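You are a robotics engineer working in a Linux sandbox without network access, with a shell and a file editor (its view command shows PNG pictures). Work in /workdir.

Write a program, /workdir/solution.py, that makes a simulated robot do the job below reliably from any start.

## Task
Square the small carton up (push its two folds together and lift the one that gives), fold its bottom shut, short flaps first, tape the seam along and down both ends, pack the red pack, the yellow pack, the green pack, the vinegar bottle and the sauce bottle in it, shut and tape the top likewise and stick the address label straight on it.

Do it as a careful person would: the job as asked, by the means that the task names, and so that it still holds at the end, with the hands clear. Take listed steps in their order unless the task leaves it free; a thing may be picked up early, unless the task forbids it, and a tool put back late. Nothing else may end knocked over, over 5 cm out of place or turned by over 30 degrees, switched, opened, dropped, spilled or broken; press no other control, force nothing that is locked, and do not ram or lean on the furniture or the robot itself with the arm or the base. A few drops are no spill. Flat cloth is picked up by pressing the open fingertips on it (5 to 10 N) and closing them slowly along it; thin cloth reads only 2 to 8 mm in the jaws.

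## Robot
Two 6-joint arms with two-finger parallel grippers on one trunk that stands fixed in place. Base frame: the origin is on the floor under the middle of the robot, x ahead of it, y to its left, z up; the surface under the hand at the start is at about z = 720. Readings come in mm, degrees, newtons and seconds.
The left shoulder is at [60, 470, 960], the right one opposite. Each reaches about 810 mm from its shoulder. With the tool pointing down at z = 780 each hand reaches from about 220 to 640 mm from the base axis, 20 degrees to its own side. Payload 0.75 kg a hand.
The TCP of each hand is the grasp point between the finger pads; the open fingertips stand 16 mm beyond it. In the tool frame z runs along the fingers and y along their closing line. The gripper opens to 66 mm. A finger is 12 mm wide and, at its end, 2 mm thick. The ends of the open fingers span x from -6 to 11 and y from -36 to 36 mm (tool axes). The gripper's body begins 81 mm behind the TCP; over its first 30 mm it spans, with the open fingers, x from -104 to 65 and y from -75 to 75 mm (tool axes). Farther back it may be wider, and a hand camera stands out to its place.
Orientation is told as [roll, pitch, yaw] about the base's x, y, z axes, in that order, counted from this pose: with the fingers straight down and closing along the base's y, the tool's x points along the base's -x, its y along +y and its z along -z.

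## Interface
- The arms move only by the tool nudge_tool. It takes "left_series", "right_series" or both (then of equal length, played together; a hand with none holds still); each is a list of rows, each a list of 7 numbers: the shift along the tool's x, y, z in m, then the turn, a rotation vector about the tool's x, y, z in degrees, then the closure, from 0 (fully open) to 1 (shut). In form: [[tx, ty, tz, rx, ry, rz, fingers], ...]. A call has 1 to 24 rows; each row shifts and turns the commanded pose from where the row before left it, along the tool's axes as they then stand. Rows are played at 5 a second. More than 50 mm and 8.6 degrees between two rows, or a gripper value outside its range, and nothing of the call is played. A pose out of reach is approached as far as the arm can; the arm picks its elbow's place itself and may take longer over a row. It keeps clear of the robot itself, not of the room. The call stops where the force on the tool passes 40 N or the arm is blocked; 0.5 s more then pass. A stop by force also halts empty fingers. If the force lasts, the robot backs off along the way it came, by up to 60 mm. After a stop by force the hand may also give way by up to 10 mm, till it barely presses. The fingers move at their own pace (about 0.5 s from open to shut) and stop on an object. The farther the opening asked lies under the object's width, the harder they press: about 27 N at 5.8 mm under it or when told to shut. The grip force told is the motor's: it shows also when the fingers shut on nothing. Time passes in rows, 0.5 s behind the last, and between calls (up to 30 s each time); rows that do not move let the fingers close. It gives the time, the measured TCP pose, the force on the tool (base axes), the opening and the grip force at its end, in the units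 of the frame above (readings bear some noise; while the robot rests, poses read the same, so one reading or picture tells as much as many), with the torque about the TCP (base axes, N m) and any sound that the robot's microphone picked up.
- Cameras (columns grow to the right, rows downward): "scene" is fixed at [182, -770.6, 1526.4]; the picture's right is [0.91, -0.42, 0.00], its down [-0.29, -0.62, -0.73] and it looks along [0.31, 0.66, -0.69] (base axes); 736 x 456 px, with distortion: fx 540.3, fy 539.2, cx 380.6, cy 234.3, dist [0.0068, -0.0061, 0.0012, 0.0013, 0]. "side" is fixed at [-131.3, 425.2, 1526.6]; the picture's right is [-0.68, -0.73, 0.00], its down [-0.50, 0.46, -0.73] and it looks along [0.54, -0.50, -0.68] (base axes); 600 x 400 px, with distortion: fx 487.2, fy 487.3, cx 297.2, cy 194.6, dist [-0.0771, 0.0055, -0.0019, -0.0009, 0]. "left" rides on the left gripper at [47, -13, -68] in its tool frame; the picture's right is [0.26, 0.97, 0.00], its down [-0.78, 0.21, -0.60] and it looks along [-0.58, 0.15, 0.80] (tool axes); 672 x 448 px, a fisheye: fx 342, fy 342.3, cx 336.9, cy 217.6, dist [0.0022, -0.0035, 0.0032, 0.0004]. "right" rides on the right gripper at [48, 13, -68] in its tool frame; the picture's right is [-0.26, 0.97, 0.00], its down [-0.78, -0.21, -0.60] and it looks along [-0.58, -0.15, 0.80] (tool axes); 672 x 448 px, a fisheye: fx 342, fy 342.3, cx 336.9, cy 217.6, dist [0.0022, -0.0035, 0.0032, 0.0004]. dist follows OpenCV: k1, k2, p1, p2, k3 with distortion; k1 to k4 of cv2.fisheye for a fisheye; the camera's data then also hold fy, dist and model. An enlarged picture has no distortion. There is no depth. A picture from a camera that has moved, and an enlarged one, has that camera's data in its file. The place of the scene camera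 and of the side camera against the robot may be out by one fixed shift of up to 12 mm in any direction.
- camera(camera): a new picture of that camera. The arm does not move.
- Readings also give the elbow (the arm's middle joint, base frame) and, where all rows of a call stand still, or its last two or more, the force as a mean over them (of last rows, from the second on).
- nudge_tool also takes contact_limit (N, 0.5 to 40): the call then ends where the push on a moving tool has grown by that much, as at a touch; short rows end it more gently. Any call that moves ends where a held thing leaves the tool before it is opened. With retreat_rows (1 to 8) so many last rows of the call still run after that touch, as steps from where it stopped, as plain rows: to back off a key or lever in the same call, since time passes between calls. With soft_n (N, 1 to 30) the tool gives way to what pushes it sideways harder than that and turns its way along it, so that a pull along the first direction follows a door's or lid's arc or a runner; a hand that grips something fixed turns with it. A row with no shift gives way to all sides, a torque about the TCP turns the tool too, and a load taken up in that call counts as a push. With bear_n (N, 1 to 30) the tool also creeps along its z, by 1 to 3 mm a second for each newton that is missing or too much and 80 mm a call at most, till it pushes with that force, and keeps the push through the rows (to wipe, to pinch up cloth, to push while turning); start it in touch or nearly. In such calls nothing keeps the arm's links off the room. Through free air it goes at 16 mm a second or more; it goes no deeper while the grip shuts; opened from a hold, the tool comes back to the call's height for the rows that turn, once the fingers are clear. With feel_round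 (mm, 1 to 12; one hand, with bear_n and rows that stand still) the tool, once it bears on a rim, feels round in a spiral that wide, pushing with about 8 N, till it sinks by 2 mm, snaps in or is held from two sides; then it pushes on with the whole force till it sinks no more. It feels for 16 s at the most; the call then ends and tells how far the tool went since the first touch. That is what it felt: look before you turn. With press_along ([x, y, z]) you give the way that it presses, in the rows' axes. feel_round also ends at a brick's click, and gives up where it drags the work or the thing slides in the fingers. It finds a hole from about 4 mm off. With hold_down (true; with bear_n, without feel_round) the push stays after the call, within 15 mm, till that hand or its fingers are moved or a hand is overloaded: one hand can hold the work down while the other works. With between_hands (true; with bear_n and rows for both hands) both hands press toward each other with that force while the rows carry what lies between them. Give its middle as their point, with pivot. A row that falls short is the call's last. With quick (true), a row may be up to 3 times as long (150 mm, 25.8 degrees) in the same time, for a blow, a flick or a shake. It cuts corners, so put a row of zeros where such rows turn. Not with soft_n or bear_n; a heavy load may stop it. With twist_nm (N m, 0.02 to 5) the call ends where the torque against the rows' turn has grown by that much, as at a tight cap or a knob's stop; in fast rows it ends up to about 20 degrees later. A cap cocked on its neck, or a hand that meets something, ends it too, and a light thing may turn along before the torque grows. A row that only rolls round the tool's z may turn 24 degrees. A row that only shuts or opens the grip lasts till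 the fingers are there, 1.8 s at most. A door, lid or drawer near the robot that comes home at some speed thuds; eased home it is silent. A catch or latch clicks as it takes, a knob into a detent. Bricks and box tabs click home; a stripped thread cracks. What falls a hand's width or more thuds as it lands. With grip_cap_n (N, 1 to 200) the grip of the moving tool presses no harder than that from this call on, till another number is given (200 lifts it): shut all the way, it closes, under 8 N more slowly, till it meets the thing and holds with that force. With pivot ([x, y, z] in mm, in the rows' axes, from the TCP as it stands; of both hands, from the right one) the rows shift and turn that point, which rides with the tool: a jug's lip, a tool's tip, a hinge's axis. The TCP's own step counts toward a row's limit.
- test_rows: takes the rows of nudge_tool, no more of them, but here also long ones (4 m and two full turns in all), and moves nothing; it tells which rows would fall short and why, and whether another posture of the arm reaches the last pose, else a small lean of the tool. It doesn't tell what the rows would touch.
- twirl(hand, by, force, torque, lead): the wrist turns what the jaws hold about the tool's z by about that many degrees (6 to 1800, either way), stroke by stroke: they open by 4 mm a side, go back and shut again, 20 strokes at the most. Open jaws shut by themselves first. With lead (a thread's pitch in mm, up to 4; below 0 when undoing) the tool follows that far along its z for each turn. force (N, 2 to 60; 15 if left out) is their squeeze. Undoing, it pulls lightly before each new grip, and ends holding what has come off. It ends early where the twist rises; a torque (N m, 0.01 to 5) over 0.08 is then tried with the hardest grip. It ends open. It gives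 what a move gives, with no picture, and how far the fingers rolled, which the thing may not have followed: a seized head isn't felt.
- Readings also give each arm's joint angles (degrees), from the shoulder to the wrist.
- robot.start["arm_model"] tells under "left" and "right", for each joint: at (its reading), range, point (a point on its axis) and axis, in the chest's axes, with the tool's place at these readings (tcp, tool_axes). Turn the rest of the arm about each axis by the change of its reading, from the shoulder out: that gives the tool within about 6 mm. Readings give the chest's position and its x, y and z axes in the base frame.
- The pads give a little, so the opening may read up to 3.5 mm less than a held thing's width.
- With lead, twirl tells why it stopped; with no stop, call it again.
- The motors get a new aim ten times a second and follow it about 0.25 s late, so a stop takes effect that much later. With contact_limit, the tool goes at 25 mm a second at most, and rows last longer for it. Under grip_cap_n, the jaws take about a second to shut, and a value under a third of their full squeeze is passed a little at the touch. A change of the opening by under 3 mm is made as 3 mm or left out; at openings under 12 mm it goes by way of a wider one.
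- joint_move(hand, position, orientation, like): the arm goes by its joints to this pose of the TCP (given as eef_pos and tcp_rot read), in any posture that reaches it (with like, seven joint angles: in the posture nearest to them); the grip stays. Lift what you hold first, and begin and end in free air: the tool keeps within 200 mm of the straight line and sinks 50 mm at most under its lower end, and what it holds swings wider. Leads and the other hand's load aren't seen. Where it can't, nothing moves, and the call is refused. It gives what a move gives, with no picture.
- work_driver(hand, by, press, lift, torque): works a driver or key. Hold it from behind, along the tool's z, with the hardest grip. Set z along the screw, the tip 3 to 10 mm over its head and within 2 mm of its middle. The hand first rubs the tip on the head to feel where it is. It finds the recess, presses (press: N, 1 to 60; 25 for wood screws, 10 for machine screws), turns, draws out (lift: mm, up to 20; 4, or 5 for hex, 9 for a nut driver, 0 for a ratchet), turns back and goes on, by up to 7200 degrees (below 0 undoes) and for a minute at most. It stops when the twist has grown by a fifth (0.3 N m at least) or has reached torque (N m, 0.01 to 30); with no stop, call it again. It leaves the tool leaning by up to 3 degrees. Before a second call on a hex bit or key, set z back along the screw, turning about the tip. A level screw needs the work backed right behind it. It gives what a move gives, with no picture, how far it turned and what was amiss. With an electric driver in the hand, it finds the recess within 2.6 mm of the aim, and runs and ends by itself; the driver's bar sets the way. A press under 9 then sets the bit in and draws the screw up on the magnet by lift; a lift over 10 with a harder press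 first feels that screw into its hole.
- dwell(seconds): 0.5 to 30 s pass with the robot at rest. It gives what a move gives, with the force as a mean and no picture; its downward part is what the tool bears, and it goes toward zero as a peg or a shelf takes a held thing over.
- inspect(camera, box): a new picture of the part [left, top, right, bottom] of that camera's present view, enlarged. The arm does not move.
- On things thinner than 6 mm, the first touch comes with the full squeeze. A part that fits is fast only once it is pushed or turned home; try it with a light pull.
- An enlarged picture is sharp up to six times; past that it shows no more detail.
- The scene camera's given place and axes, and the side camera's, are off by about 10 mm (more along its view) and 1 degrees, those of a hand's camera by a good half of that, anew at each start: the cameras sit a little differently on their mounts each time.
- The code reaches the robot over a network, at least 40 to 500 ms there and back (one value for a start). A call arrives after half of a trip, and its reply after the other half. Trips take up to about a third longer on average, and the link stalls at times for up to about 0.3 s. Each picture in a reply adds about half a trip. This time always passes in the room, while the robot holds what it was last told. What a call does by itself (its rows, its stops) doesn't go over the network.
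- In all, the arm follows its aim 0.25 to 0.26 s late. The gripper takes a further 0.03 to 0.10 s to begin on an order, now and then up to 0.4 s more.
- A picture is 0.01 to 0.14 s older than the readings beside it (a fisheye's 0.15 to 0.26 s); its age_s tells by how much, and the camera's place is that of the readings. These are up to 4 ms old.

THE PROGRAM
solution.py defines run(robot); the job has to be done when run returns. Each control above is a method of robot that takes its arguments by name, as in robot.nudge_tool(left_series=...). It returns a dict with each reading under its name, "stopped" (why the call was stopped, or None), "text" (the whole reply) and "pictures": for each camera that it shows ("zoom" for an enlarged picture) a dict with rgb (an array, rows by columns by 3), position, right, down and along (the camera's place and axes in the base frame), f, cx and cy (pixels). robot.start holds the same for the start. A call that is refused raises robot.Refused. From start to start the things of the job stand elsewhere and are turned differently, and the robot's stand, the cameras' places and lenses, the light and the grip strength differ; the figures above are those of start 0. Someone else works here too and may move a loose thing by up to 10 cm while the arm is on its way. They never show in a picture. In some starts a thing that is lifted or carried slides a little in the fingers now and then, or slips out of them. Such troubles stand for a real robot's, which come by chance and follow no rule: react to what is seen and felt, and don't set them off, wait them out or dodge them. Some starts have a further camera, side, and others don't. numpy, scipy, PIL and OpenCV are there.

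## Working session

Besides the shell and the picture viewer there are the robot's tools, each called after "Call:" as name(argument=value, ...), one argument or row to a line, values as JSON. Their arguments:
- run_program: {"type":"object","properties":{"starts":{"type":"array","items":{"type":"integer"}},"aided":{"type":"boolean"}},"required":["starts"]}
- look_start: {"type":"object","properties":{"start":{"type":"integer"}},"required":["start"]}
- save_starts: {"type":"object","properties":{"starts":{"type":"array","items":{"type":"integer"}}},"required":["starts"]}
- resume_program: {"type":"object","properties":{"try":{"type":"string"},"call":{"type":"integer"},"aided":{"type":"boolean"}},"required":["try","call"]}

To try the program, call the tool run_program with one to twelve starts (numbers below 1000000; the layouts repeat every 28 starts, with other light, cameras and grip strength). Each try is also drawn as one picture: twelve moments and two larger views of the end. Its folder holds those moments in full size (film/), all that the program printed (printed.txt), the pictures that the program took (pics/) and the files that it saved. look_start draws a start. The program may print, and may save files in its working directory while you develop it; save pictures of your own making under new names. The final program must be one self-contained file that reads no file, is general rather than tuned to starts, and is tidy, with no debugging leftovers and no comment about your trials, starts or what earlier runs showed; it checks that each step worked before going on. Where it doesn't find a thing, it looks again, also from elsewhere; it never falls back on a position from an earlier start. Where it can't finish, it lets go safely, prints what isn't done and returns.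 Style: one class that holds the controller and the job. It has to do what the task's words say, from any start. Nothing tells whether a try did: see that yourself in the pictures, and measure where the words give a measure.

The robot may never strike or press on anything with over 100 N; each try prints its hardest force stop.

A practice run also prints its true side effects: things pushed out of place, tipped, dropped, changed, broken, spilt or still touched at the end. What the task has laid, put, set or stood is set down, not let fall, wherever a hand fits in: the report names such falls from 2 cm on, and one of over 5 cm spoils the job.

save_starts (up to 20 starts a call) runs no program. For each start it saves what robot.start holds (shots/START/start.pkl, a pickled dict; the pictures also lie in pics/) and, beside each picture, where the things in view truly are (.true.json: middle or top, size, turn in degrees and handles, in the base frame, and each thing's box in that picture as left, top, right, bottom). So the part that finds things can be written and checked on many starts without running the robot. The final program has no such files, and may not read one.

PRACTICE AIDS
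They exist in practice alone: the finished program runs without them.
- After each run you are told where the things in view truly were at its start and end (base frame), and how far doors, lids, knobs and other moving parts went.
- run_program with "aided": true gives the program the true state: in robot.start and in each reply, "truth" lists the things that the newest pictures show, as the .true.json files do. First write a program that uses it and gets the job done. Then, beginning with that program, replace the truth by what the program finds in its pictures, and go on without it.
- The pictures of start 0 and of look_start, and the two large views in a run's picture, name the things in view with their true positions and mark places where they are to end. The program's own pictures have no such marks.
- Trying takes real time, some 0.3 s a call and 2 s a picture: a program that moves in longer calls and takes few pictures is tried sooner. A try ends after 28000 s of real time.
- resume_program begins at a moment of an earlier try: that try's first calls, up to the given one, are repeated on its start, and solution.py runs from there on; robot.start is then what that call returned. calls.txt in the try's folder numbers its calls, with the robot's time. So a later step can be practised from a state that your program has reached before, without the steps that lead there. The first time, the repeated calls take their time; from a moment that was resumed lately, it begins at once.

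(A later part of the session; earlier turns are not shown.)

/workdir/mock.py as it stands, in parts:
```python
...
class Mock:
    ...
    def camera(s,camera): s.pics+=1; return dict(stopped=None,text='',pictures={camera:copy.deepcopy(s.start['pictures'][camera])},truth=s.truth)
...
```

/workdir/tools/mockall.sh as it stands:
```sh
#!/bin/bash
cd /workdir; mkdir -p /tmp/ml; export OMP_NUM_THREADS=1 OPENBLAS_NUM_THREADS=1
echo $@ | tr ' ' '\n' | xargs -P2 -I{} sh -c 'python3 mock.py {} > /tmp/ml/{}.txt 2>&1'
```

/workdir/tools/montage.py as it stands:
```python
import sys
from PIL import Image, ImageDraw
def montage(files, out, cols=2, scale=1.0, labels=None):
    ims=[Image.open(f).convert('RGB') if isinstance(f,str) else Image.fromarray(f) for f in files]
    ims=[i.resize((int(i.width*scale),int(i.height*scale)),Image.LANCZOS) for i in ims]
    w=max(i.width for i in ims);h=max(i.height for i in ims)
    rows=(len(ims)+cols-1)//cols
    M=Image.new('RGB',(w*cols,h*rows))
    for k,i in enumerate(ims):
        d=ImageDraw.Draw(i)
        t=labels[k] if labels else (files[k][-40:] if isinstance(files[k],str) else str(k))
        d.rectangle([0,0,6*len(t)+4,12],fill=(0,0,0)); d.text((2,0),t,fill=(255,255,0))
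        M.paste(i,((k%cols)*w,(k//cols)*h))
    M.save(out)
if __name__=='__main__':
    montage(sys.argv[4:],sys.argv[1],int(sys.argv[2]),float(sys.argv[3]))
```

View /workdir/runs/114_start249/film.png

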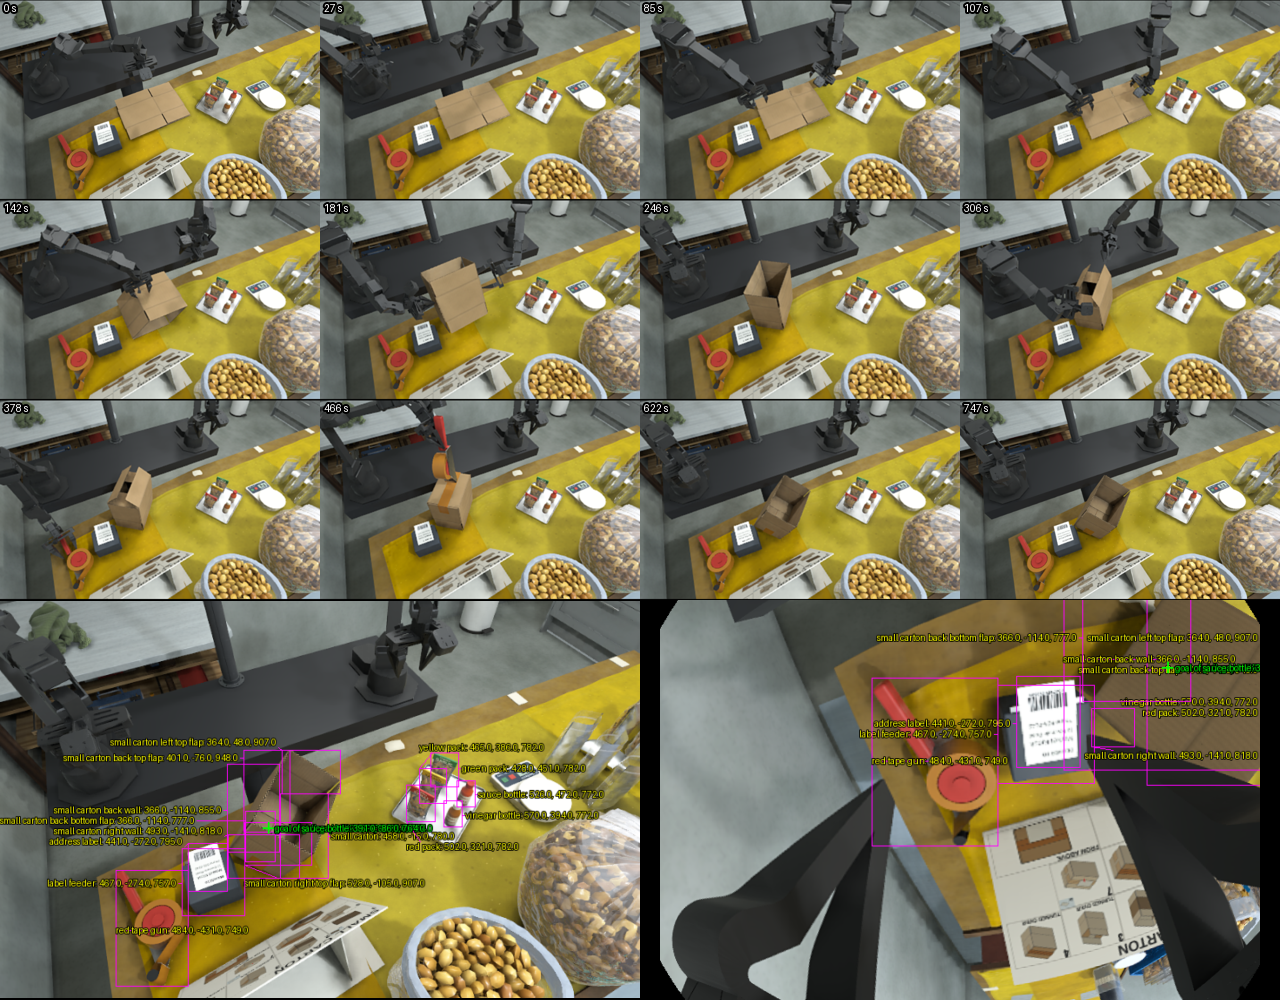

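```bash
cd /workdir; sed -n 1,124p src/m_carry.py; grep -n -v "nudge_tool" runs/114_start249/calls.txt | sed -n '40,80p' | tr '\n' ';'
```

```text
    # ------------------------------------------------------------------ carrying the box between the hands

    def upper_end(self):
        """Which end of the standing box is up: 0 for its top, 1 for its bottom."""
        return int(self.things['box'][2, 2] < 0)

    def note_flaps(self, short, long):
        """Notes the angles at which the upper flaps now stand. Folded flaps hold the box square."""
        flaps = self.flaps.copy()
        flaps[self.upper_end()] = short, short, long, long
        self.note_form(0, flaps)

    def note_form(self, shear, flaps):
        """Notes how far the box is out of square, the angles of all its flaps, and the room that it then takes."""
        self.shear, self.flaps = shear, flaps
        top, bottom = np.interp(flaps[:, 2:].min(1), [20, 50, 85], [144, 122, 70])
        self.shapes['box'] = ((226, 156, top + bottom), (0, 0, (top - bottom) / 2))

    def box_points(self, spacing):
        size, middle = np.array(self.shapes['box'])
        return block_points(*np.column_stack([middle - size / 2, middle + size / 2]), spacing)

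    def box_way(self, box, goal, turn, n):
        """Level frames and box poses on the way to (x, y, yaw), rolled about u by `turn`, just clear of the table."""
        k = np.r_[0, np.linspace(0, 1, n), 1]
        start = np.r_[box[:2, 3], yaw_of(box)]
        track = start + np.outer(k, np.array(goal) - start)
        frames = pose(track * [1, 1, 0], rot(Z, track[:, 2]))
        turns = rot(X, turn * k) @ rot(Z, -start[2]) @ box[:3, :3]
        depth = -(self.box_points(999) @ np.swapaxes(turns, 1, 2))[..., 2].min(1)
        frames[:, 2, 3] = TABLE + depth + np.r_[0, [16] * n, 0]
        return frames, frames @ pose(R=turns), k

    @staticmethod
    def end_touch(hand, grip, turn, k):
        """Tool poses in the box's level frame for a hand that presses on an end wall while the box rolls."""
        lean, first, last = grip[:3]
        inward, rise = SIDE[hand] * X, 30 * (Z + (turn != 0) * rot(X, -turn) @ Z) + (hand == 'right') * 3 * Z
        R = rot(X, first + (last - first) * k) @ axes(sin(lean) * inward - cos(lean) * Z, x=-inward)
        return touching(rot(X, turn * k) @ rise - 113.5 * inward, R, END_TIP)

    def plan_carry(self, box, goal, turn, least=0):
        """The room that there is for a carry and, if that is more than `least`, the best grips.

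        The left hand rolls the box on two fingertips, set aslant so that they also keep it square; the
        right one is a pivot. Both lean far out, where their rubber pads touch the card. A grip is the
        lean, the slant at the beginning and at the end, and the wrist's bend.
        """
        frames, boxes, k = self.box_way(box, goal, turn, 7)
        room = distance(place(boxes, self.box_points(30)), self.obstacles('box', 'table'))[1:].min() + 5
        room = min(room, self.inland(frames[-1, :3, 3]) - 65)
        slants = itertools.product((0, -30, 25), repeat=2) if turn else [(a, a) for a in (0, 20, -20, 35)]
        choices = {'left': [(lean, slant - turn / 2, slant + turn / 2) for lean in (65, 58)
                            for slant in (-15, 0, -30, 15, -45)],
                   'right': [(lean, *slant) for slant in slants for lean in (58, 64, 54)]}
        grips, own, blocks = {}, block(np.eye(4), *self.shapes['box']), self.obstacles('box')
        self.dbg={'box':round(room)}  # dev
        for hand in HANDS:
            if room <= least:
                break
            tools = frames @ np.array([self.end_touch(hand, grip, turn, k) for grip in choices[hand]])
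            points = hand_points(0 if turn and hand == 'right' else OPENING, 30)
            outward = -SIDE[hand] * frames[[0, -1], :3, 0]
            beside, above = (pose(way) @ tools[:, [0, -1]] for way in (11 * outward, 20 * outward + 40 * Z))
            paths = np.concatenate([above[:, :1], beside[:, :1], tools, beside[:, 1:], above[:, 1:]], axis=1)
            scores = np.minimum([ease(hand, paths, points, blocks, bend) for bend in (1, -1)],
                                distance(place((inv(boxes) @ tools)[:, 1::3], points), [own]).min(1) + 20).T
            self.dbg[hand]=round(scores.max())  # dev
            best = np.minimum(scores, 22).argmax()
            grips[hand], room = (*choices[hand][best // 2], 1 - 2 * int(best % 2)), min(room, scores.max())
        return room, grips

    def carry(self, goal, turn):
        """Takes the box between the hands, rolls it and sets it down at (x, y, yaw)."""
        room, grips = self.plan_carry(self.things['box'], goal, turn)
        print('carry', goal, turn, round(room), grips)  # dev
        if room <= 0:
            raise Trouble('there is no room to turn the carton')
        openings = {'left': OPENING, 'right': 0 if turn else OPENING}
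        above = {h: pose((-20 * SIDE[h], 0, 40)) @ self.end_touch(h, grips[h], turn, np.zeros(())) for h in HANDS}
        self.travel({h: inverse(h, self.frame('box') @ above[h], grips[h][3]) for h in HANDS}, openings)
        self.confirm('box', *HANDS)
        frames, boxes, k = self.box_way(self.things['box'], goal, turn, 25 if turn else 13)
        tools = {h: frames @ self.end_touch(h, grips[h], turn, k) for h in HANDS}

        def at(i, out=0.0, up=0.0):
            return {h: pose(up * Z - out * SIDE[h] * frames[i, :3, 0]) @ tools[h][i] for h in HANDS}

        def squeeze(i, force):
            return {h: (SIDE[h] * force * frames[i, :3, 0], END_TIP) for h in HANDS}

        self.move(at(0, 13), free=True)
        self.settle(at(0, 8))
        self.move(at(0), rows=3, push=squeeze(0, 2))
        self.move(at(0), rows=4, push=squeeze(0, 14))
        self.note('squeezed')  # dev
        self.rolls = sorted({0, turn})
        self.move(at(1, up=4), rows=4)
        self.note('lifted')  # dev
        for i in range(2, len(k) - 1, 6):
            self.follow({h: pose(4 * Z) @ tools[h][i:i + 6] for h in HANDS}, push=squeeze(i + 5, 14))
            self.note(i, frame=frames[i + 5])  # dev
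            if k[i + 5] > 0.4:
                self.things['box'], self.rolls = boxes[-1], sorted({0, -turn})
        self.move(at(-1, up=-2), rows=6)
        self.note('down', frame=frames[-1])  # dev
        self.move(at(-1), rows=4, push=squeeze(-1, 0))
        self.move(at(-1, 11), step=6)
        self.move(at(-1, 20, 40), step=14, free=True)
        self.look_for('box', *HANDS)
        self.rolls = [0]
        if gap(self.things['box'], boxes[-1])[1] > 45:
            raise Trouble('the carton slipped')

    def plan_rolls(self, turn, goal):
        """The room for bringing the box to (x, y, yaw), rolled by `turn`, and the carries: one, or two with a stop."""
        box = self.things['box']
        best = (self.plan_carry(box, goal, turn)[0] + 4 if abs(turn) < 180 else 0, [(goal, turn)])
        stops = itertools.product((30, 60, 0, 90, -30), (0, 40, -40), (-80, -65, -50))
        pairs = ((-90, -90), (90, 90)) if abs(turn) == 180 else {(turn, 0), (0, turn)}
        for turns, (dx, dy, yaw) in itertools.product(pairs, stops):
            if best[0] > 14:
                break
            stop = np.r_[(box[:2, 3] + goal[:2]) / 2 + (dx, dy), yaw]
262:262 410.7 s camera;328:328 505.1 s camera;329:329 505.3 s camera;331:331 532.7 s joint_move;335:335 539.4 s camera;336:336 539.5 s camera;355:355 565.9 s joint_move;359:359 572.9 s camera;360:360 573.1 s camera;363:363 582.9 s joint_move;367:367 588.0 s camera;368:368 588.1 s camera;385:385 612.9 s joint_move;391:391 626.1 s camera;392:392 626.2 s camera;395:395 632.0 s camera;396:396 632.2 s camera;399:399 640.4 s camera;400:400 640.6 s camera;403:403 646.7 s camera;404:404 646.9 s camera;412:412 666.7 s camera;413:413 666.9 s camera;416:416 673.0 s camera;417:417 673.2 s camera;420:420 681.8 s camera;421:421 681.9 s camera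;424:424 688.3 s camera;425:425 688.4 s camera;433:433 707.4 s camera;434:434 707.5 s camera;437:437 713.5 s camera;438:438 713.6 s camera;441:441 723.0 s camera;442:442 723.2 s camera;445:445 730.4 s camera;446:446 730.6 s camera;
```

```bash
cd /workdir; tools/sol <<'E'
@guard
def run(robot): Dev(robot).go(tries=4)
E
tools/mockall.sh 25 22; grep -E "^==|station|carry|room" /tmp/ml/25.txt | cut -c1-200 | head -24; sed -n 336,392p runs/114_start249/calls.txt | tr '\n' ';'; ls runs/114_start249/pics | grep png | tr '\n' ' '; cp /tmp/final_114.py solution.py
```

```text
== 0 finding the things call 0 t 0 cpu 1
== 1 squaring the carton up call 1 t 4 cpu 1
== 2 standing it bottom up call 43 t 68 cpu 2
station [340. -70. -36.] 20
carry [378.8 -58.4 -80. ] -90 27 {'left': (65, 30.0, -60.0, -1), 'right': (58, 0, 0, 1)}
carry [340. -70. -36.] 0 20 {'left': (65, -15.0, -15.0, -1), 'right': (58, 0, 0, 1)}
== 3 folding the bottom call 102 t 174 cpu 5
room 23 0
== 4 taping the bottom call 176 t 277 cpu 6
room 23 0
== 5 turning the carton upright call 257 t 396 cpu 7
station [415. -70. -41.] 4
carry [437.5 -30.  -50. ] 90 18 {'left': (65, -60.0, 30.0, -1), 'right': (54, 25, 25, 1)}
carry [415. -70. -41.] 90 4 {'left': (58, -90.0, 0.0, -1), 'right': (54, 25, 25, 1)}
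== 6 packing the red pack call 316 t 484 cpu 23
room 10 0
== 7 packing the yellow pack call 368 t 562 cpu 24
room 10 0
== 8 packing the green pack call 413 t 620 cpu 24
room 10 0
== 9 packing the vinegar bottle call 458 t 677 cpu 25
room 10 0
== 10 packing the sauce bottle call 510 t 758 cpu 26
room 10 0
336 539.5 s camera;337 541.8 s nudge_tool;338 542.6 s nudge_tool;339 543.5 s nudge_tool;340 544.3 s nudge_tool;341 545.1 s nudge_tool;342 546.4 s nudge_tool;343 547.7 s nudge_tool;344 549.1 s nudge_tool;345 551.0 s nudge_tool;346 552.9 s nudge_tool;347 554.6 s nudge_tool;348 556.5 s nudge_tool;349 558.3 s nudge_tool;350 559.8 s nudge_tool;351 560.9 s nudge_tool;352 562.1 s nudge_tool;353 563.3 s nudge_tool;354 564.5 s nudge_tool;355 565.9 s joint_move;356 570.7 s nudge_tool;357 571.9 s nudge_tool;358 572.7 s nudge_tool;359 572.9 s camera;360 573.1 s camera;361 578.6 s nudge_tool;362 581.5 s nudge_tool;363 582.9 s joint_move;364 586.1 s nudge_tool;365 587.1 s nudge_tool;366 587.9 s nudge_tool;367 588.0 s camera;368 588.1 s camera;369 590.3 s nudge_tool;370 591.2 s nudge_tool;371 592.0 s nudge_tool;372 592.8 s nudge_tool;373 593.6 s nudge_tool;374 594.8 s nudge_tool;375 596.2 s nudge_tool;376 597.6 s nudge_tool;377 599.4 s nudge_tool;378 601.2 s nudge_tool;379 603.0 s nudge_tool;380 604.7 s nudge_tool;381 605.9 s nudge_tool;382 608.2 s nudge_tool;383 610.4 s nudge_tool;384 611.5 s nudge_tool;385 612.9 s joint_move;386 616.3 s nudge_tool;387 621.7 s nudge_tool;388 622.7 s nudge_tool;389 625.2 s nudge_tool;390 626.0 s nudge_tool;391 626.1 s camera;392 626.2 s camera;000_left.png 000_right.png 000_scene.png 000_side.png 004_left.png 005_right.png 010_left.png 011_right.png 017_left.png 018_right.png 023_left.png 024_right.png 029_left.png 030_right.png 035_left.png 036_right.png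 041_left.png 042_right.png 047_left.png 048_right.png 056_left.png 057_right.png 112_left.png 113_right.png 120_left.png 121_right.png 147_left.png 148_right.png 156_left.png 157_right.png 182_left.png 183_right.png 188_left.png 189_right.png 265_left.png 266_right.png 272_right.png 283_left.png 297_left.png 367_left.png 368_right.png 375_left.png 376_right.png 400_left.png 401_right.png 408_left.png 409_right.png 434_left.png 435_right.png 438_left.png 439_right.png 442_left.png 443_right.png 446_left.png 447_right.png 456_left.png 457_right.png 460_left.png 461_right.png 464_left.png 465_right.png 468_left.png 469_right.png 478_left.png 479_right.png 482_left.png 483_right.png 486_left.png 487_right.png 491_left.png 492_right.png 
```

```bash
cd /workdir; tools/sol <<'E'
def run(robot):
    r=robot.start
    print({k:v for k,v in r.items() if k.startswith('right_') or k=='t'})
    for cam in ('scene','left','right'):
        r=robot.camera(camera=cam)
        for t in r.get('truth',[]):
            if any(w in t['name'] for w in ('gun','card','feeder','instr')): print(cam,t)
E
```

```text
(no output)
```

Call:
resume_program(
  try="114_start246",
  call=253,
  aided=true,
)

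```text
start 246: the program ran to its end; ended at 405 s after 3 calls; force stops 0; side effects: sampler back bottom is still touched; sampler front bottom is still touched; post gun is still touched; picture: runs/115_start246/film.png
truly, at the start (base frame, mm): small carton middle [410.0, -148.0, 722.0], turned -77.0 degrees; red pack middle [357.0, 122.0, 782.0], turned -26.0 degrees; small carton inside top [350.0, -161.0, 798.0], turned -77.0 degrees; yellow pack middle [386.0, 191.0, 782.0], turned -23.0 degrees; green pack middle [416.0, 260.0, 782.0], turned -20.0 degrees; vinegar bottle middle [456.0, 112.0, 772.0], turned -23.0 degrees; sauce bottle middle [491.0, 195.0, 772.0], turned -23.0 degrees; address label middle [519.0, -478.0, 795.0], turned -82.0 degrees; sampler tray middle [423.0, 175.0, 727.0], turned -23.0 degrees; small carton left wall middle [402.0, -113.0, 728.0], turned to 2.0 degrees (shut 90.0, open 0.0); small carton left bottom flap middle [302.0, -136.0, 728.0], turned to 0.0 degrees (shut 90.0, open 0.0); small carton front bottom flap middle [306.0, -171.0, 722.0], turned to 0.0 degrees (shut 90.0, open 0.0); small carton left top flap middle [502.0, -91.0, 728.0], turned to 0.0 degrees (shut 90.0, open 0.0); small carton front top flap middle [514.0, -124.0, 722.0], turned to 0.0 degrees (shut 90.0, open 0.0); small carton back bottom flap middle [340.0, -317.0, 731.0], turned to 0.0 degrees (shut 90.0, open 0.0); small carton back wall middle [443.0, -294.0, 731.0], turned to 178.0 degrees (shut 90.0, open 0.0)
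truly, at the end (base frame, mm): small carton middle [334.0, -166.0, 864.0], turned -41.0 degrees; red pack middle [357.0, 122.0, 782.0], turned -26.0 degrees; small carton inside top [384.0, -108.0, 926.0], turned -41.0 degrees; yellow pack middle [386.0, 191.0, 782.0], turned -23.0 degrees; green pack middle [416.0, 260.0, 782.0], turned -20.0 degrees; vinegar bottle middle [456.0, 112.0, 772.0], turned -23.0 degrees; sauce bottle middle [491.0, 195.0, 772.0], turned -23.0 degrees; address label middle [519.0, -478.0, 795.0], turned -82.0 degrees; small carton left bottom flap middle [328.0, -60.0, 928.0], turned to 90.0 degrees (shut 90.0, open 0.0); small carton back bottom flap middle [409.0, -79.0, 932.0], turned to 90.3 degrees (shut 90.0, open 0.0); small carton front bottom flap middle [359.0, -137.0, 932.0], turned to 90.3 degrees (shut 90.0, open 0.0); red tape gun middle [570.0, -312.0, 1021.0], turned 116.0 degrees; small carton right bottom flap middle [440.0, -156.0, 928.0], turned to 90.0 degrees (shut 90.0, open 0.0); small carton left wall middle [299.0, -35.0, 864.0], turned to 89.9 degrees (shut 90.0, open 0.0); small carton back wall middle [434.0, -50.0, 864.0], turned to 90.1 degrees (shut 90.0, open 0.0); small carton right wall middle [469.0, -181.0, 864.0], turned to 89.9 degrees (shut 90.0, open 0.0)
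truly, parts that move: small carton left wall turns from 90 (shut) to 0 (open) degrees: 2 at the start, 2 to 135 on the way, 89.9 at the end; small carton left bottom flap turns from 90 (shut) to 0 (open) degrees: 0 at the start, 0 to 100.4 on the way, 90 at the end; small carton front bottom flap turns from 90 (shut) to 0 (open) degrees: 0 at the start, -1.7 to 90.3 on the way, 90.3 at the end; small carton left top flap turns from 90 (shut) to 0 (open) degrees: 0 at the start, 0 to 0 on the way, 0 at the end; small carton front top flap turns from 90 (shut) to 0 (open) degrees: 0 at the start, 0 to 2.4 on the way, 1.3 at the end; small carton back bottom flap turns from 90 (shut) to 0 (open) degrees: 0 at the start, -1.5 to 90.3 on the way, 90.3 at the end; small carton back wall turns from 90 (shut) to 0 (open) degrees: 178 at the start, 45 to 178 on the way, 90.1 at the end; bench scale tare button slides from 0 (shut) to 2 (open) mm: -0 at the start, -0 to -0 on the way, -0 at the end
{'t': 404.3, 'right_eef_pos': [585.1, -321.9, 1063.2], 'right_tcp_rot': [35.9, -23.2, -11.5], 'right_force': [2.9, 0.6, -6.1], 'right_moment': [-0.07, -0.1, -0.05], 'right_width': 21.9, 'right_gripper_force': 30.0, 'right_joint angles': [6.0, 16.5, 0.0, 77.2, 33.0, 58.2, -0.8], 'right_elbow': [201.2, -455.0, 1230.9]}
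scene {'name': 'red tape gun', 'centre': [570.0, -312.0, 1019.0], 'size': [307.0, 125.0, 58.0], 'yaw': 116.0, 'tilt': 77, 'foot_top_z': [857.0, 1182.0], 'handles': [[595.0, -351.0, 1102.0]]}
left {'name': 'red tape gun', 'centre': [570.0, -312.0, 1020.0], 'size': [307.0, 125.0, 58.0], 'yaw': 116.0, 'tilt': 77, 'foot_top_z': [857.0, 1182.0], 'handles': [[595.0, -351.0, 1103.0]]}
right {'name': 'red tape gun', 'centre': [570.0, -312.0, 1020.0], 'size': [307.0, 125.0, 58.0], 'yaw': 116.0, 'tilt': 77, 'foot_top_z': [857.0, 1182.0], 'handles': [[595.0, -351.0, 1103.0]]}
```

```bash
cd /workdir; cp /tmp/final_114.py solution.py; ls runs/115_start246/pics; python3 tools/montage.py view/m.png 2 0.9 $(ls runs/115_start246/pics/*.png | tail -3) runs/114_start246/pics/303_right.png
```

```text
289_scene.json
289_scene.png
290_left.json
290_left.png
291_right.json
291_right.png
```

View /workdir/view/m.png

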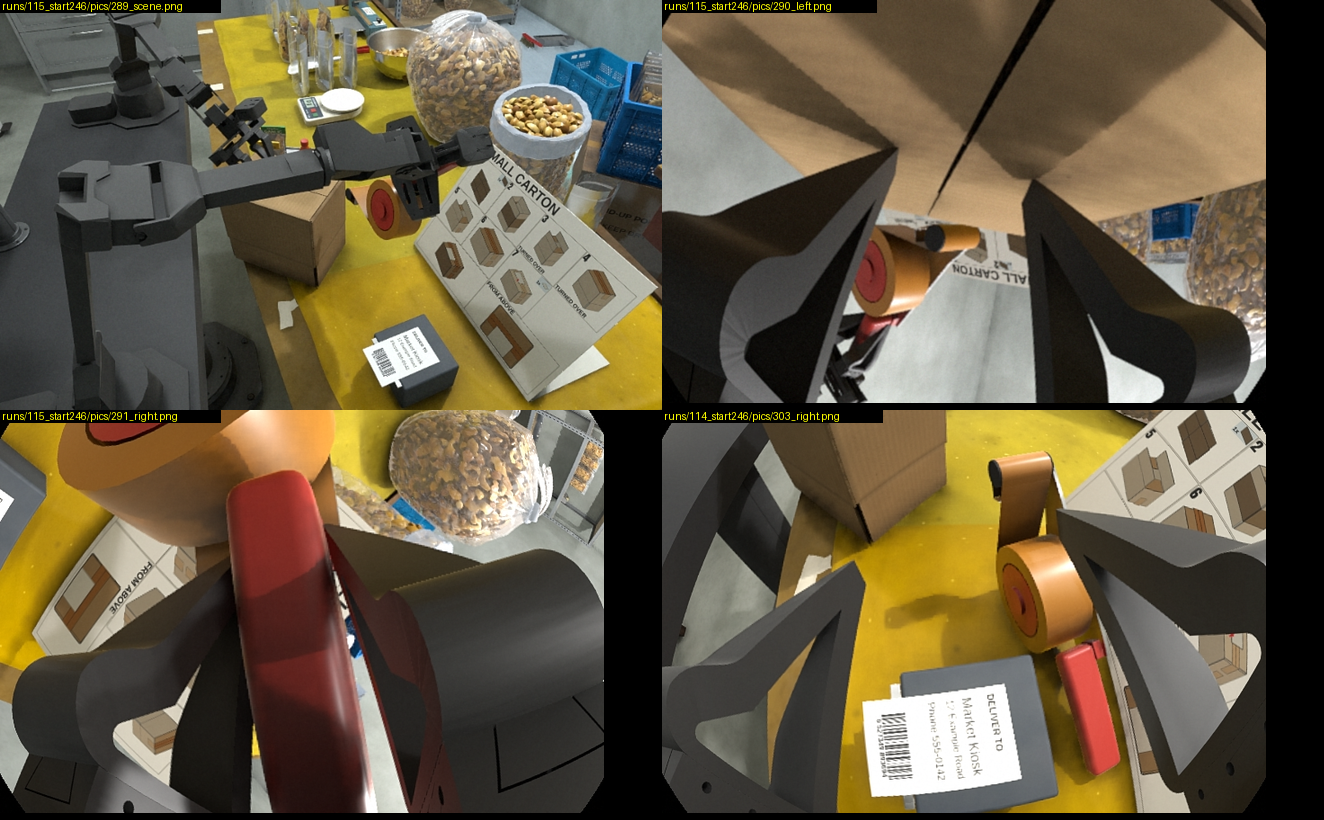

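```bash
cd /workdir; cat src/m_plan.py src/m_find.py
```

```text
    # ------------------------------------------------------------------ getting about

    def obstacles(self, *but):
        """Blocks for the furniture and for all known things but the named ones."""
        blocks = [ROBOT_STAND] + ([] if 'table' in but else [TABLE_TOP])
        return blocks + [block(T, *self.shapes[name]) for name, T in self.things.items() if name not in but]

    def frame(self, name):
        """A thing's level frame."""
        return level(*self.things[name][:3, 3], yaw_of(self.things[name]))

    def inland(self, points):
        """How far points lie behind the table's near edge."""
        return place(inv(self.things['far side']), points)[..., 0]

    def clearance(self, paths, blocks):
        """The room along joint paths, at each step: between the arms, and from each of their parts to the blocks."""
        rooms = [apart(*(paths.get(h, self.goal[h]) for h in HANDS)) - 5]
        for hand, q in paths.items():
            points = np.concatenate([hand_points(self.opening[hand]), self.held[hand]])
            forearm = arm_balls(hand, q)[0][..., 5:10, :]
            rooms += [distance(place(forward(hand, q), points), blocks), distance(forearm, blocks, 100.0) - 42]
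        return np.array(rooms)

    def raised(self, hand, q, height):
        """A posture above the given one, drawn toward the shoulder as far as the reach needs."""
        T = forward(hand, q)
        back = unit([60 - T[0, 3], 470 * SIDE[hand] - T[1, 3], 0])
        for pull in range(0, 160, 20):
            high = inverse(hand, pose(height * Z + pull * back) @ T, np.sign(q[4]))
            if joint_room(high[None]) > 4:
                return high
        return q

    def route(self, postures, blocks, detour=0):
        """A roomy way through joint space, as a list of postures for all the hands; None if there is none.

        A few plain ways are tried first; then the best of them is bent at random, as long as that helps.
        Each detour number gives another way, by a posture near the resting one.
        """
        hands, chance = list(postures), np.random.default_rng(detour)

        def judge(stops):
            path = np.concatenate([np.linspace(a, b, 16) for a, b in zip(stops, stops[1:])])
            room = self.clearance({h: path[:, k] for k, h in enumerate(hands)}, blocks).min(0)
            gone = np.r_[0, np.cumsum(np.abs(np.diff(path, axis=0)).max(axis=(1, 2)))]
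            lack = np.minimum(22, np.minimum(room[0] + gone, room[-1] + gone[-1] - gone)) - room
            return max(lack.max(), 4) + np.maximum(lack - 4, 0).mean(), room.min() - min(room[0], room[-1], 9), stops

        start, end, best = [self.goal[h] for h in hands], [postures[h] for h in hands], (np.inf,)
        middle = [chance.normal(REST, 5 * detour) for _ in hands]
        for rest, first, last in sorted(itertools.product({bool(detour), True}, (0, 70, 160), (0, 70, 160)),
                                        key=np.count_nonzero):
            stops = [start, [self.raised(h, q, first) for h, q in zip(hands, start)], middle,
                     [self.raised(h, q, last) for h, q in zip(hands, end)], end]
            best = min(best, judge(np.array(stops)[np.flatnonzero([1, first, rest, last, 1])]), key=lambda way: way[0])
            if best[0] < 4.5:
                break
        for spread in np.linspace(12, 3, 250):
            if best[0] < 9:
                break
            stops = best[2].copy()
            if len(stops) < 5:
                k = chance.integers(1, len(stops))
                stops = np.insert(stops, k, (stops[k - 1] + stops[k]) / 2, axis=0)
            k = chance.integers(1, len(stops) - 1)
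            stops[k] = np.clip(chance.normal(stops[k], spread), LOW + [10, 10, 22, 10, 10, 10], HIGH - 10)
            best = min(best, judge(stops), key=lambda way: way[0])
        return [dict(zip(hands, stop)) for stop in best[2][1:]] if best[1] > -3 else None

    def travel(self, targets, opening=None):
        """Brings hands to poses or postures by a clear way."""
        postures = {h: np.asarray(T, float) if np.ndim(T) == 1 else inverse(h, T) for h, T in targets.items()}
        if np.isnan(list(postures.values())).any():
            raise Trouble('a place is out of reach')
        for detour in range(4):
            stops = self.route(postures, self.obstacles(), detour)
            if stops is None and len(postures) > 1:
                return [self.travel({h: q}, opening) for h, q in
                        sorted(postures.items(), key=lambda item: self.route(dict([item]), self.obstacles()) is None)]
            try:
                for stop in stops or ():
                    self.swing(stop, opening=opening if stop is stops[-1] else None)
            except Barred:
                print('   BARRED',self.robot.n)  # dev
                continue
            if stops:
                return
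        raise Trouble('no clear way for the ' + next(iter(postures)) + ' arm')

    def settle(self, targets, tolerance=1.0, tries=3):
        """Moves in free air, then takes out what the readings show to be left."""
        self.move(targets, step=12, free=True)
        for _ in range(tries):
            off = {h: T for h, T in targets.items() if gap(self.tool(h), T)[0] > tolerance}
            if not off:
                break
            self.move(off, free=True)

    def lag(self, hand):
        """How far a tool is above where it should be."""
        return (self.tool(hand) - self.wanted(hand))[2, 3]

    def touch_down(self, *hands):
        """Lowers hands in short steps till they, or what they hold, rest on something within 36 mm."""
        self.shift(dict.fromkeys(hands, -6 * Z), rows=2)
        free = {h: np.clip(self.lag(h), -2, 1) + self.load[h][0] / 2 for h in hands}
        most = {h: self.reply[h + '_force'][2] + 10 for h in hands}
        for _ in range(10):
            before = {h: self.lag(h) for h in hands}
            self.shift(dict.fromkeys(hands, -3 * Z))
            self.note('touch', hands)  # dev
            hands = [h for h in hands if self.lag(h) < max(free[h] + 2.6, min(before[h] + 1.6, free[h] + 7))
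                     and self.reply[h + '_force'][2] < most[h]]
            if not hands:
                return
        raise Trouble('there is nothing to rest on')

    def hover(self, name, targets, opening):
        """Brings hands to poses, given in a thing's level frame, and makes sure from there where the thing is."""
        self.travel({h: self.frame(name) @ T for h, T in targets.items()}, opening=dict.fromkeys(targets, opening))
        self.settle({h: self.frame(name) @ T for h, T in targets.items()}, tolerance=2)
        self.confirm(name, *targets)
        return self.frame(name)

    def come_down(self, targets, height, opening):
        """Brings hands to poses in free air from straight above."""
        above = {h: pose(height * Z) @ T for h, T in targets.items()}
        self.travel(above, opening=dict.fromkeys(targets, opening))
        self.settle(above, tolerance=2)
        self.settle(targets, tolerance=2)

    def rest(self, *hands):
        self.travel({h: REST for h in hands or HANDS}, opening={h: OPENING for h in hands or HANDS
                                                                if not len(self.held[h])})
    # ------------------------------------------------------------------ finding things

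    def model(self, name, changes=np.zeros(9)):
        if name != 'box':
            return MODELS[name]
        return box_model(self.shear + changes[0], self.flaps + changes[1:].reshape(2, 4))

    def fit(self, name, views, guess, slack, spread=None):
        """A thing's pose near a guess, the changes to its shape, and the support that the pictures give them.

        The thing may shift and turn on the table by about `slack`, or else by `spread` along and about its own axes.
        """
        def placed(numbers):
            return guess @ pose(numbers[:3], rot(numbers[3:6]))

        def shape(numbers):
            return [(colour, place(placed(numbers), part)) for colour, part in self.model(name, numbers[6:])]

        if not views:
            return guess, np.zeros(9), 0.0
        up, loose = np.abs(guess[2, :3]).round(), np.zeros(9)
        if spread is None:
            spread = np.r_[slack * (1 - up) + 2 * up, slack / 2 * up * (name not in BOTTLES)]
        if name == 'box':
            loose = np.r_[5 * (self.flaps.max() < 30), np.interp(self.flaps.ravel(), [20, 50, 80, 89], [2, 8, 4, 0])]
        corners = np.concatenate([part for _, part in shape(np.zeros(15))])
        numbers, support = fit_outline(best_views(views, corners), shape, np.r_[spread, loose])
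        return placed(numbers), numbers[6:], support

    def adopt(self, name, T, changes, support):
        """Believes a fit if the pictures support it well enough."""
        expected = name == 'box' and near(self.things[name], T)
        if support < LEAST_SUPPORT[name] * (0.55 if expected else 1):
            return False
        self.things[name], self.support = T, support
        if name == 'box':
            self.note_form(self.shear + changes[0], self.flaps + changes[1:].reshape(2, 4))
        if name in ATTACHED:
            self.things[ATTACHED[name][0]] = T @ pose(ATTACHED[name][1])
        return True

    def find(self, name, views, middle, reach):
        """Searches pictures for a thing within a reach (x, y) of a place, and where it was last seen."""
        if name == 'box':
            return self.find_box(views, reach)
        last = self.things.get(name, level(*middle, TABLE + STANDS_AT.get(name, 0), 0))
        count = 7 if name == 'yellow pack' else 4
        guesses = candidates(views, MODELS[name], last[2, 3], middle, reach, YAWS[name], count)
        if name in self.things:
            period = ALIKE_AT.get(name, 360)
            turns = [period * round((yaw_of(last) - yaw_of(T)) / period) for T in guesses]
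            guesses = [last, *(guesses @ pose(R=rot(Z, turns)))]
        return self.adopt(name, *likeliest([self.fit(name, views, T, 5) for T in guesses], name in self.things))

    def find_box(self, views, reach):
        """Searches for the box in any of the ways that it may now lie or stand, and its upper flaps may be folded."""
        box, shear, flaps, fits = self.things['box'], self.shear, self.flaps, []
        for roll, fold in itertools.product(self.rolls, [None, *self.folds]):
            if fold:
                self.note_flaps(*fold)
            turned_box = self.box_way(box, (*box[:2, 3], yaw_of(box)), roll, 2)[1][-1]
            R = rot(Z, -yaw_of(box)) @ turned_box[:3, :3]
            bulk = [('card', self.box_points(999) @ R.T * [1, 1, 0.3])]
            yaws = yaw_of(box) + np.arange(-52, 53, 4)
            guesses = candidates(views, bulk, turned_box[2, 3], box[:2, 3], reach, yaws, 3)
            for guess in (turned_box, *(guesses @ pose(R=R))):
                T, changes, support = self.fit('box', views, guess, 9)
                fits.append((T, changes + np.r_[self.shear - shear, (self.flaps - flaps).ravel()], support))
            self.note_form(shear, flaps)
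        return self.adopt('box', *likeliest(fits, len(self.rolls) == 1))

    def look_for(self, name, *hands, about=None):
        """Looks for a thing where it was last seen, from one side after another. Returns the pictures that show it."""
        size, middle = self.shapes[name]
        target, views = place(self.things[name], middle) if about is None else about, []
        for turn, height, far in ((0, 50, 1), (50, 65, 1.1), (-40, 60, 1.25), (20, 78, 1.4)):
            views += self.look(target, far * (190 + 0.6 * max(size)), {h: SIDE[h] * (92 + turn) for h in hands}, height)
            if len(views) > 1 and self.find(name, views[-3:], target[:2], (130 * far, 130 * far)):
                return views[-3:]
        raise Trouble(f'the {name} is not to be seen')

    def confirm(self, name, *hands):
        """Corrects a thing's place from where the hands are. In doubt it is looked at from farther off."""
        last, postures, openings = self.things[name], {h: self.goal[h] for h in hands}, dict(self.opening)
        if self.find(name, self.photos(*hands), last[:2, 3], (110, 110)) and near(last, self.things[name]):
            if name == 'box' and len(hands) == 1:
                self.things[name] = between(last, self.things[name], 2)[0]
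            return
        self.things[name] = last
        self.look_for(name, *hands)
        if not near(last, self.things[name]):
            raise Trouble(f'the {name} has been moved')
        self.travel(postures, openings)

    def find_table_edge(self, views):
        """The line where the grey floor ends and the coloured table begins."""
        x, y = np.arange(80, 520, 2.0), np.arange(-550, 300, 10.0)
        rgb = seen_at(views, np.stack(np.meshgrid(x, y, [TABLE], indexing='ij'), axis=-1)[:, :, 0])
        rise = ndimage.gaussian_filter1d(vote(np.tanh((rgb[..., 0] - 1.3 * rgb[..., 2]) / 15)), 4, axis=0, order=1)
        yaws = np.arange(-15, 15.1, 0.5)
        scores = np.array([ndimage.map_coordinates(rise, np.broadcast_arrays(
            (x[:, None] - x[0] - tan(yaw) * y) / 2, np.arange(len(y))), order=1).mean(1) for yaw in yaws])
        k, i = np.unravel_index(scores.argmax(), scores.shape)
        self.things['far side'] = level(x[i], 0, TABLE, yaws[k])

    def balance(self, views):
        """Takes each camera's colour cast out of its pictures, by the colour that it gives the flat carton."""
        points = place(self.things['flat carton'], block_points((-150, 150), (-110, 110), (9, 9), 40))
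        for hand in HANDS:
            own = [view for view in views if view['hand'] == hand]
            self.gains[hand] = self.gains[hand] * CARD_RGB / np.nanmedian(seen_at(own, points), axis=(0, 1))
            for view in own:
                view['image'] = past_fingers(view, self.gains[hand])

    def find_all(self, views):
        def search(name, middle, reach):
            if not self.find(name, views, middle, reach):
                self.look_for(name, 'left' if middle[1] > 0 else 'right', about=np.r_[middle, TABLE + 50])

        search('flat carton', (430, -100), (200, 300))
        self.balance(views)
        self.find_table_edge(views)
        self.find('card', views, place(self.things['far side'], (400, -270, 0))[:2], (90, 250))
        for name, middle in (('tray', (450, 250)), ('label', (480, -350)), ('gun', (500, -450))):
            search(name, middle, (220, 280))
        for name in PACKS + BOTTLES:
            search(name, self.things['tray'][:2, 3], (160, 160))
```

```bash
cd /workdir; for s in 256 254; do echo $s; grep -v "nudge_tool" runs/114_start$s/calls.txt | awk '$1>200 && $1<800 && $4=="camera"{printf "%s ",$1}'; echo; ls runs/114_start$s/pics | grep png | awk -F_ '$1>240 && $1<900' | tr '\n' ' '; echo; done
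```

```text
256
260 261 266 277 290 360 361 365 368 376 377 397 398 403 415 428 502 503 506 507 511 514 522 531 546 614 615 618 619 627 628 632 635 641 642 661 662 667 681 696 761 762 768 769 790 791 796 797 
296_left.png 297_right.png 303_right.png 314_left.png 328_left.png 402_left.png 403_right.png 408_right.png 411_right.png 419_left.png 420_right.png 441_left.png 442_right.png 448_right.png 460_left.png 474_left.png 550_left.png 551_right.png 555_left.png 556_right.png 560_right.png 563_right.png 572_right.png 581_left.png 596_left.png 667_left.png 668_right.png 671_left.png 672_right.png 680_left.png 681_right.png 685_right.png 688_right.png 695_left.png 696_right.png 715_left.png 716_right.png 721_right.png 736_left.png 751_left.png 818_left.png 819_right.png 825_left.png 826_right.png 847_left.png 848_right.png 853_left.png 854_right.png 879_left.png 880_right.png 887_left.png 
254
228 229 236 237 258 259 265 275 289 358 359 363 366 373 384 398 457 458 464 465 486 487 492 493 517 518 523 550 565 589 626 644 668 704 716 739 773 787 
261_left.png 262_right.png 270_left.png 271_right.png 293_left.png 294_right.png 301_right.png 312_left.png 327_left.png 400_left.png 401_right.png 405_right.png 408_right.png 416_right.png 427_left.png 442_left.png 504_left.png 505_right.png 511_left.png 512_right.png 534_left.png 535_right.png 540_left.png 541_right.png 566_left.png 567_right.png 572_left.png 600_right.png 615_left.png 640_left.png 678_right.png 696_left.png 721_left.png 758_right.png 770_left.png 794_left.png 828_right.png 843_left.png 868_left.png 
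```

```bash
cd /workdir; P=runs/114_start256/pics; python3 tools/montage.py view/m.png 4 0.55 $P/402_left.png $P/403_right.png $P/550_left.png $P/551_right.png $P/667_left.png $P/668_right.png $P/671_left.png $P/672_right.png $P/818_left.png $P/819_right.png runs/114_start254/pics/400_left.png runs/114_start254/pics/401_right.png
```

```text
(no output)
```

View /workdir/view/m.png

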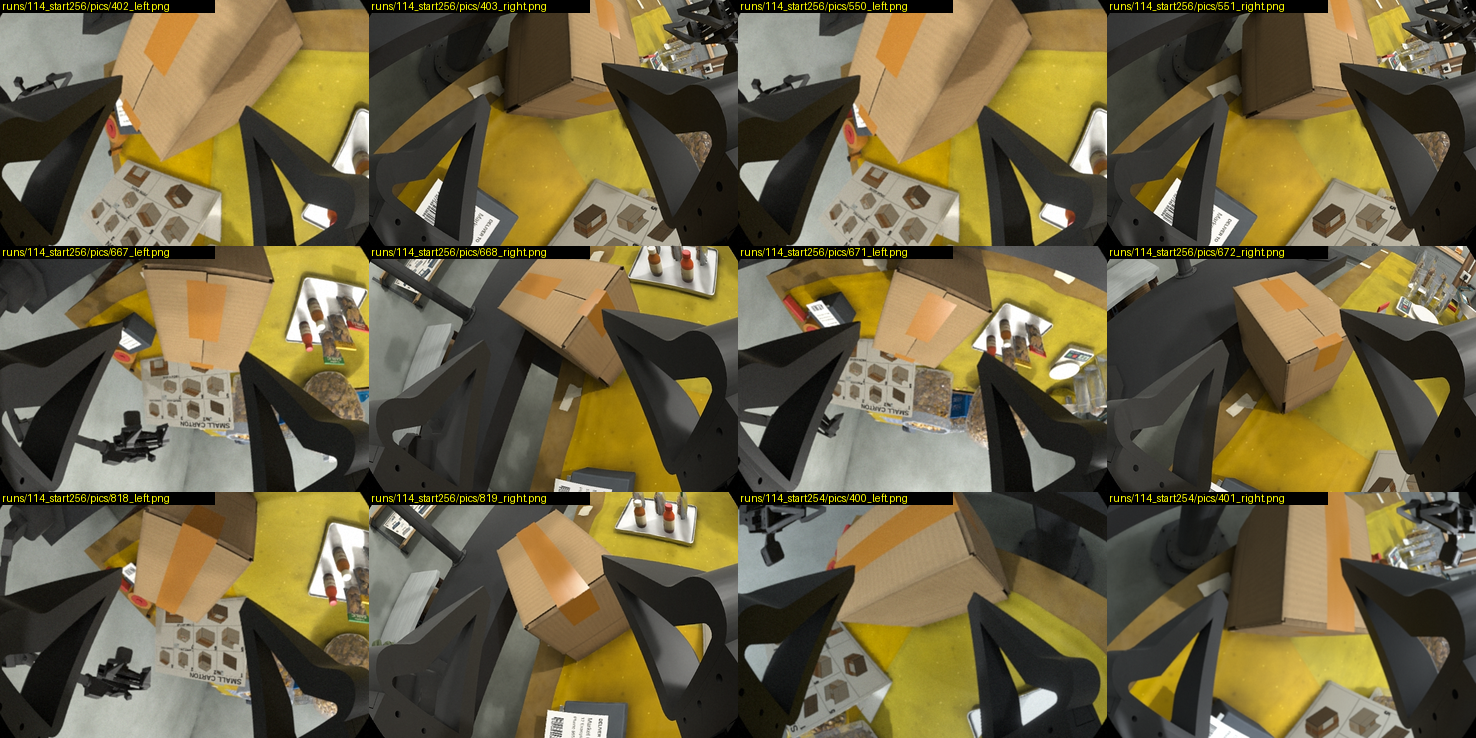

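```bash
cd /workdir; P=runs/114_start256/pics; python3 tools/montage.py view/m.png 3 0.75 $P/328_left.png $P/474_left.png $P/596_left.png $P/751_left.png runs/114_start254/pics/327_left.png runs/114_start254/pics/442_left.png; awk '$1>=288 && $1<=345 {printf "%s:%.1f ",$1,$2-p} {p=$2}' runs/114_start256/calls.txt; echo; awk '$1>=694 && $1<=750 {printf "%s:%.1f ",$1,$2-p} {p=$2}' runs/114_start256/calls.txt; ls runs/114_start256/film
```

```text
288:1.6 289:1.0 290:0.3 291:2.2 292:1.4 293:1.5 294:2.0 295:1.4 296:1.5 297:1.4 298:1.4 299:1.4 300:1.4 301:1.6 302:1.7 303:1.5 304:5.4 305:1.2 306:1.8 307:1.4 308:1.4 309:1.9 310:1.8 311:1.7 312:1.8 313:1.4 314:1.7 315:1.4 316:1.4 317:1.4 318:2.0 319:1.5 320:1.4 321:1.4 322:1.4 323:1.4 324:1.5 325:1.4 326:1.6 327:1.4 328:4.4 329:2.1 330:1.8 331:1.3 332:5.6 333:3.6 334:1.5 335:1.1 336:1.5 337:1.0 338:1.0 339:1.2 340:1.0 341:1.0 342:1.1 343:1.0 344:1.0 345:1.0 
694:1.4 695:1.0 696:0.3 697:2.1 698:1.4 699:1.4 700:2.1 701:1.5 702:1.4 703:1.4 704:1.4 705:1.6 706:1.4 707:1.6 708:1.6 709:1.0 710:5.4 711:1.3 712:1.8 713:1.4 714:1.5 715:1.8 716:1.8 717:1.6 718:1.8 719:1.5 720:1.4 721:1.4 722:1.4 723:1.5 724:2.0 725:1.4 726:1.4 727:1.4 728:1.6 729:1.4 730:1.6 731:1.2 732:4.4 733:2.0 734:1.8 735:1.3 736:5.6 737:3.2 738:1.8 739:1.1 740:1.0 741:1.0 742:1.0 743:1.4 744:1.1 745:1.1 746:1.2 747:1.0 748:1.1 749:1.0 750:1.0 00_0s.png
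01_91s.png
02_144s.png
03_230s.png
04_359s.png
05_550s.png
06_891s.png
07_1102s.png
08_1359s.png
09_1672s.png
10_2058s.png
11_2477s.png
```

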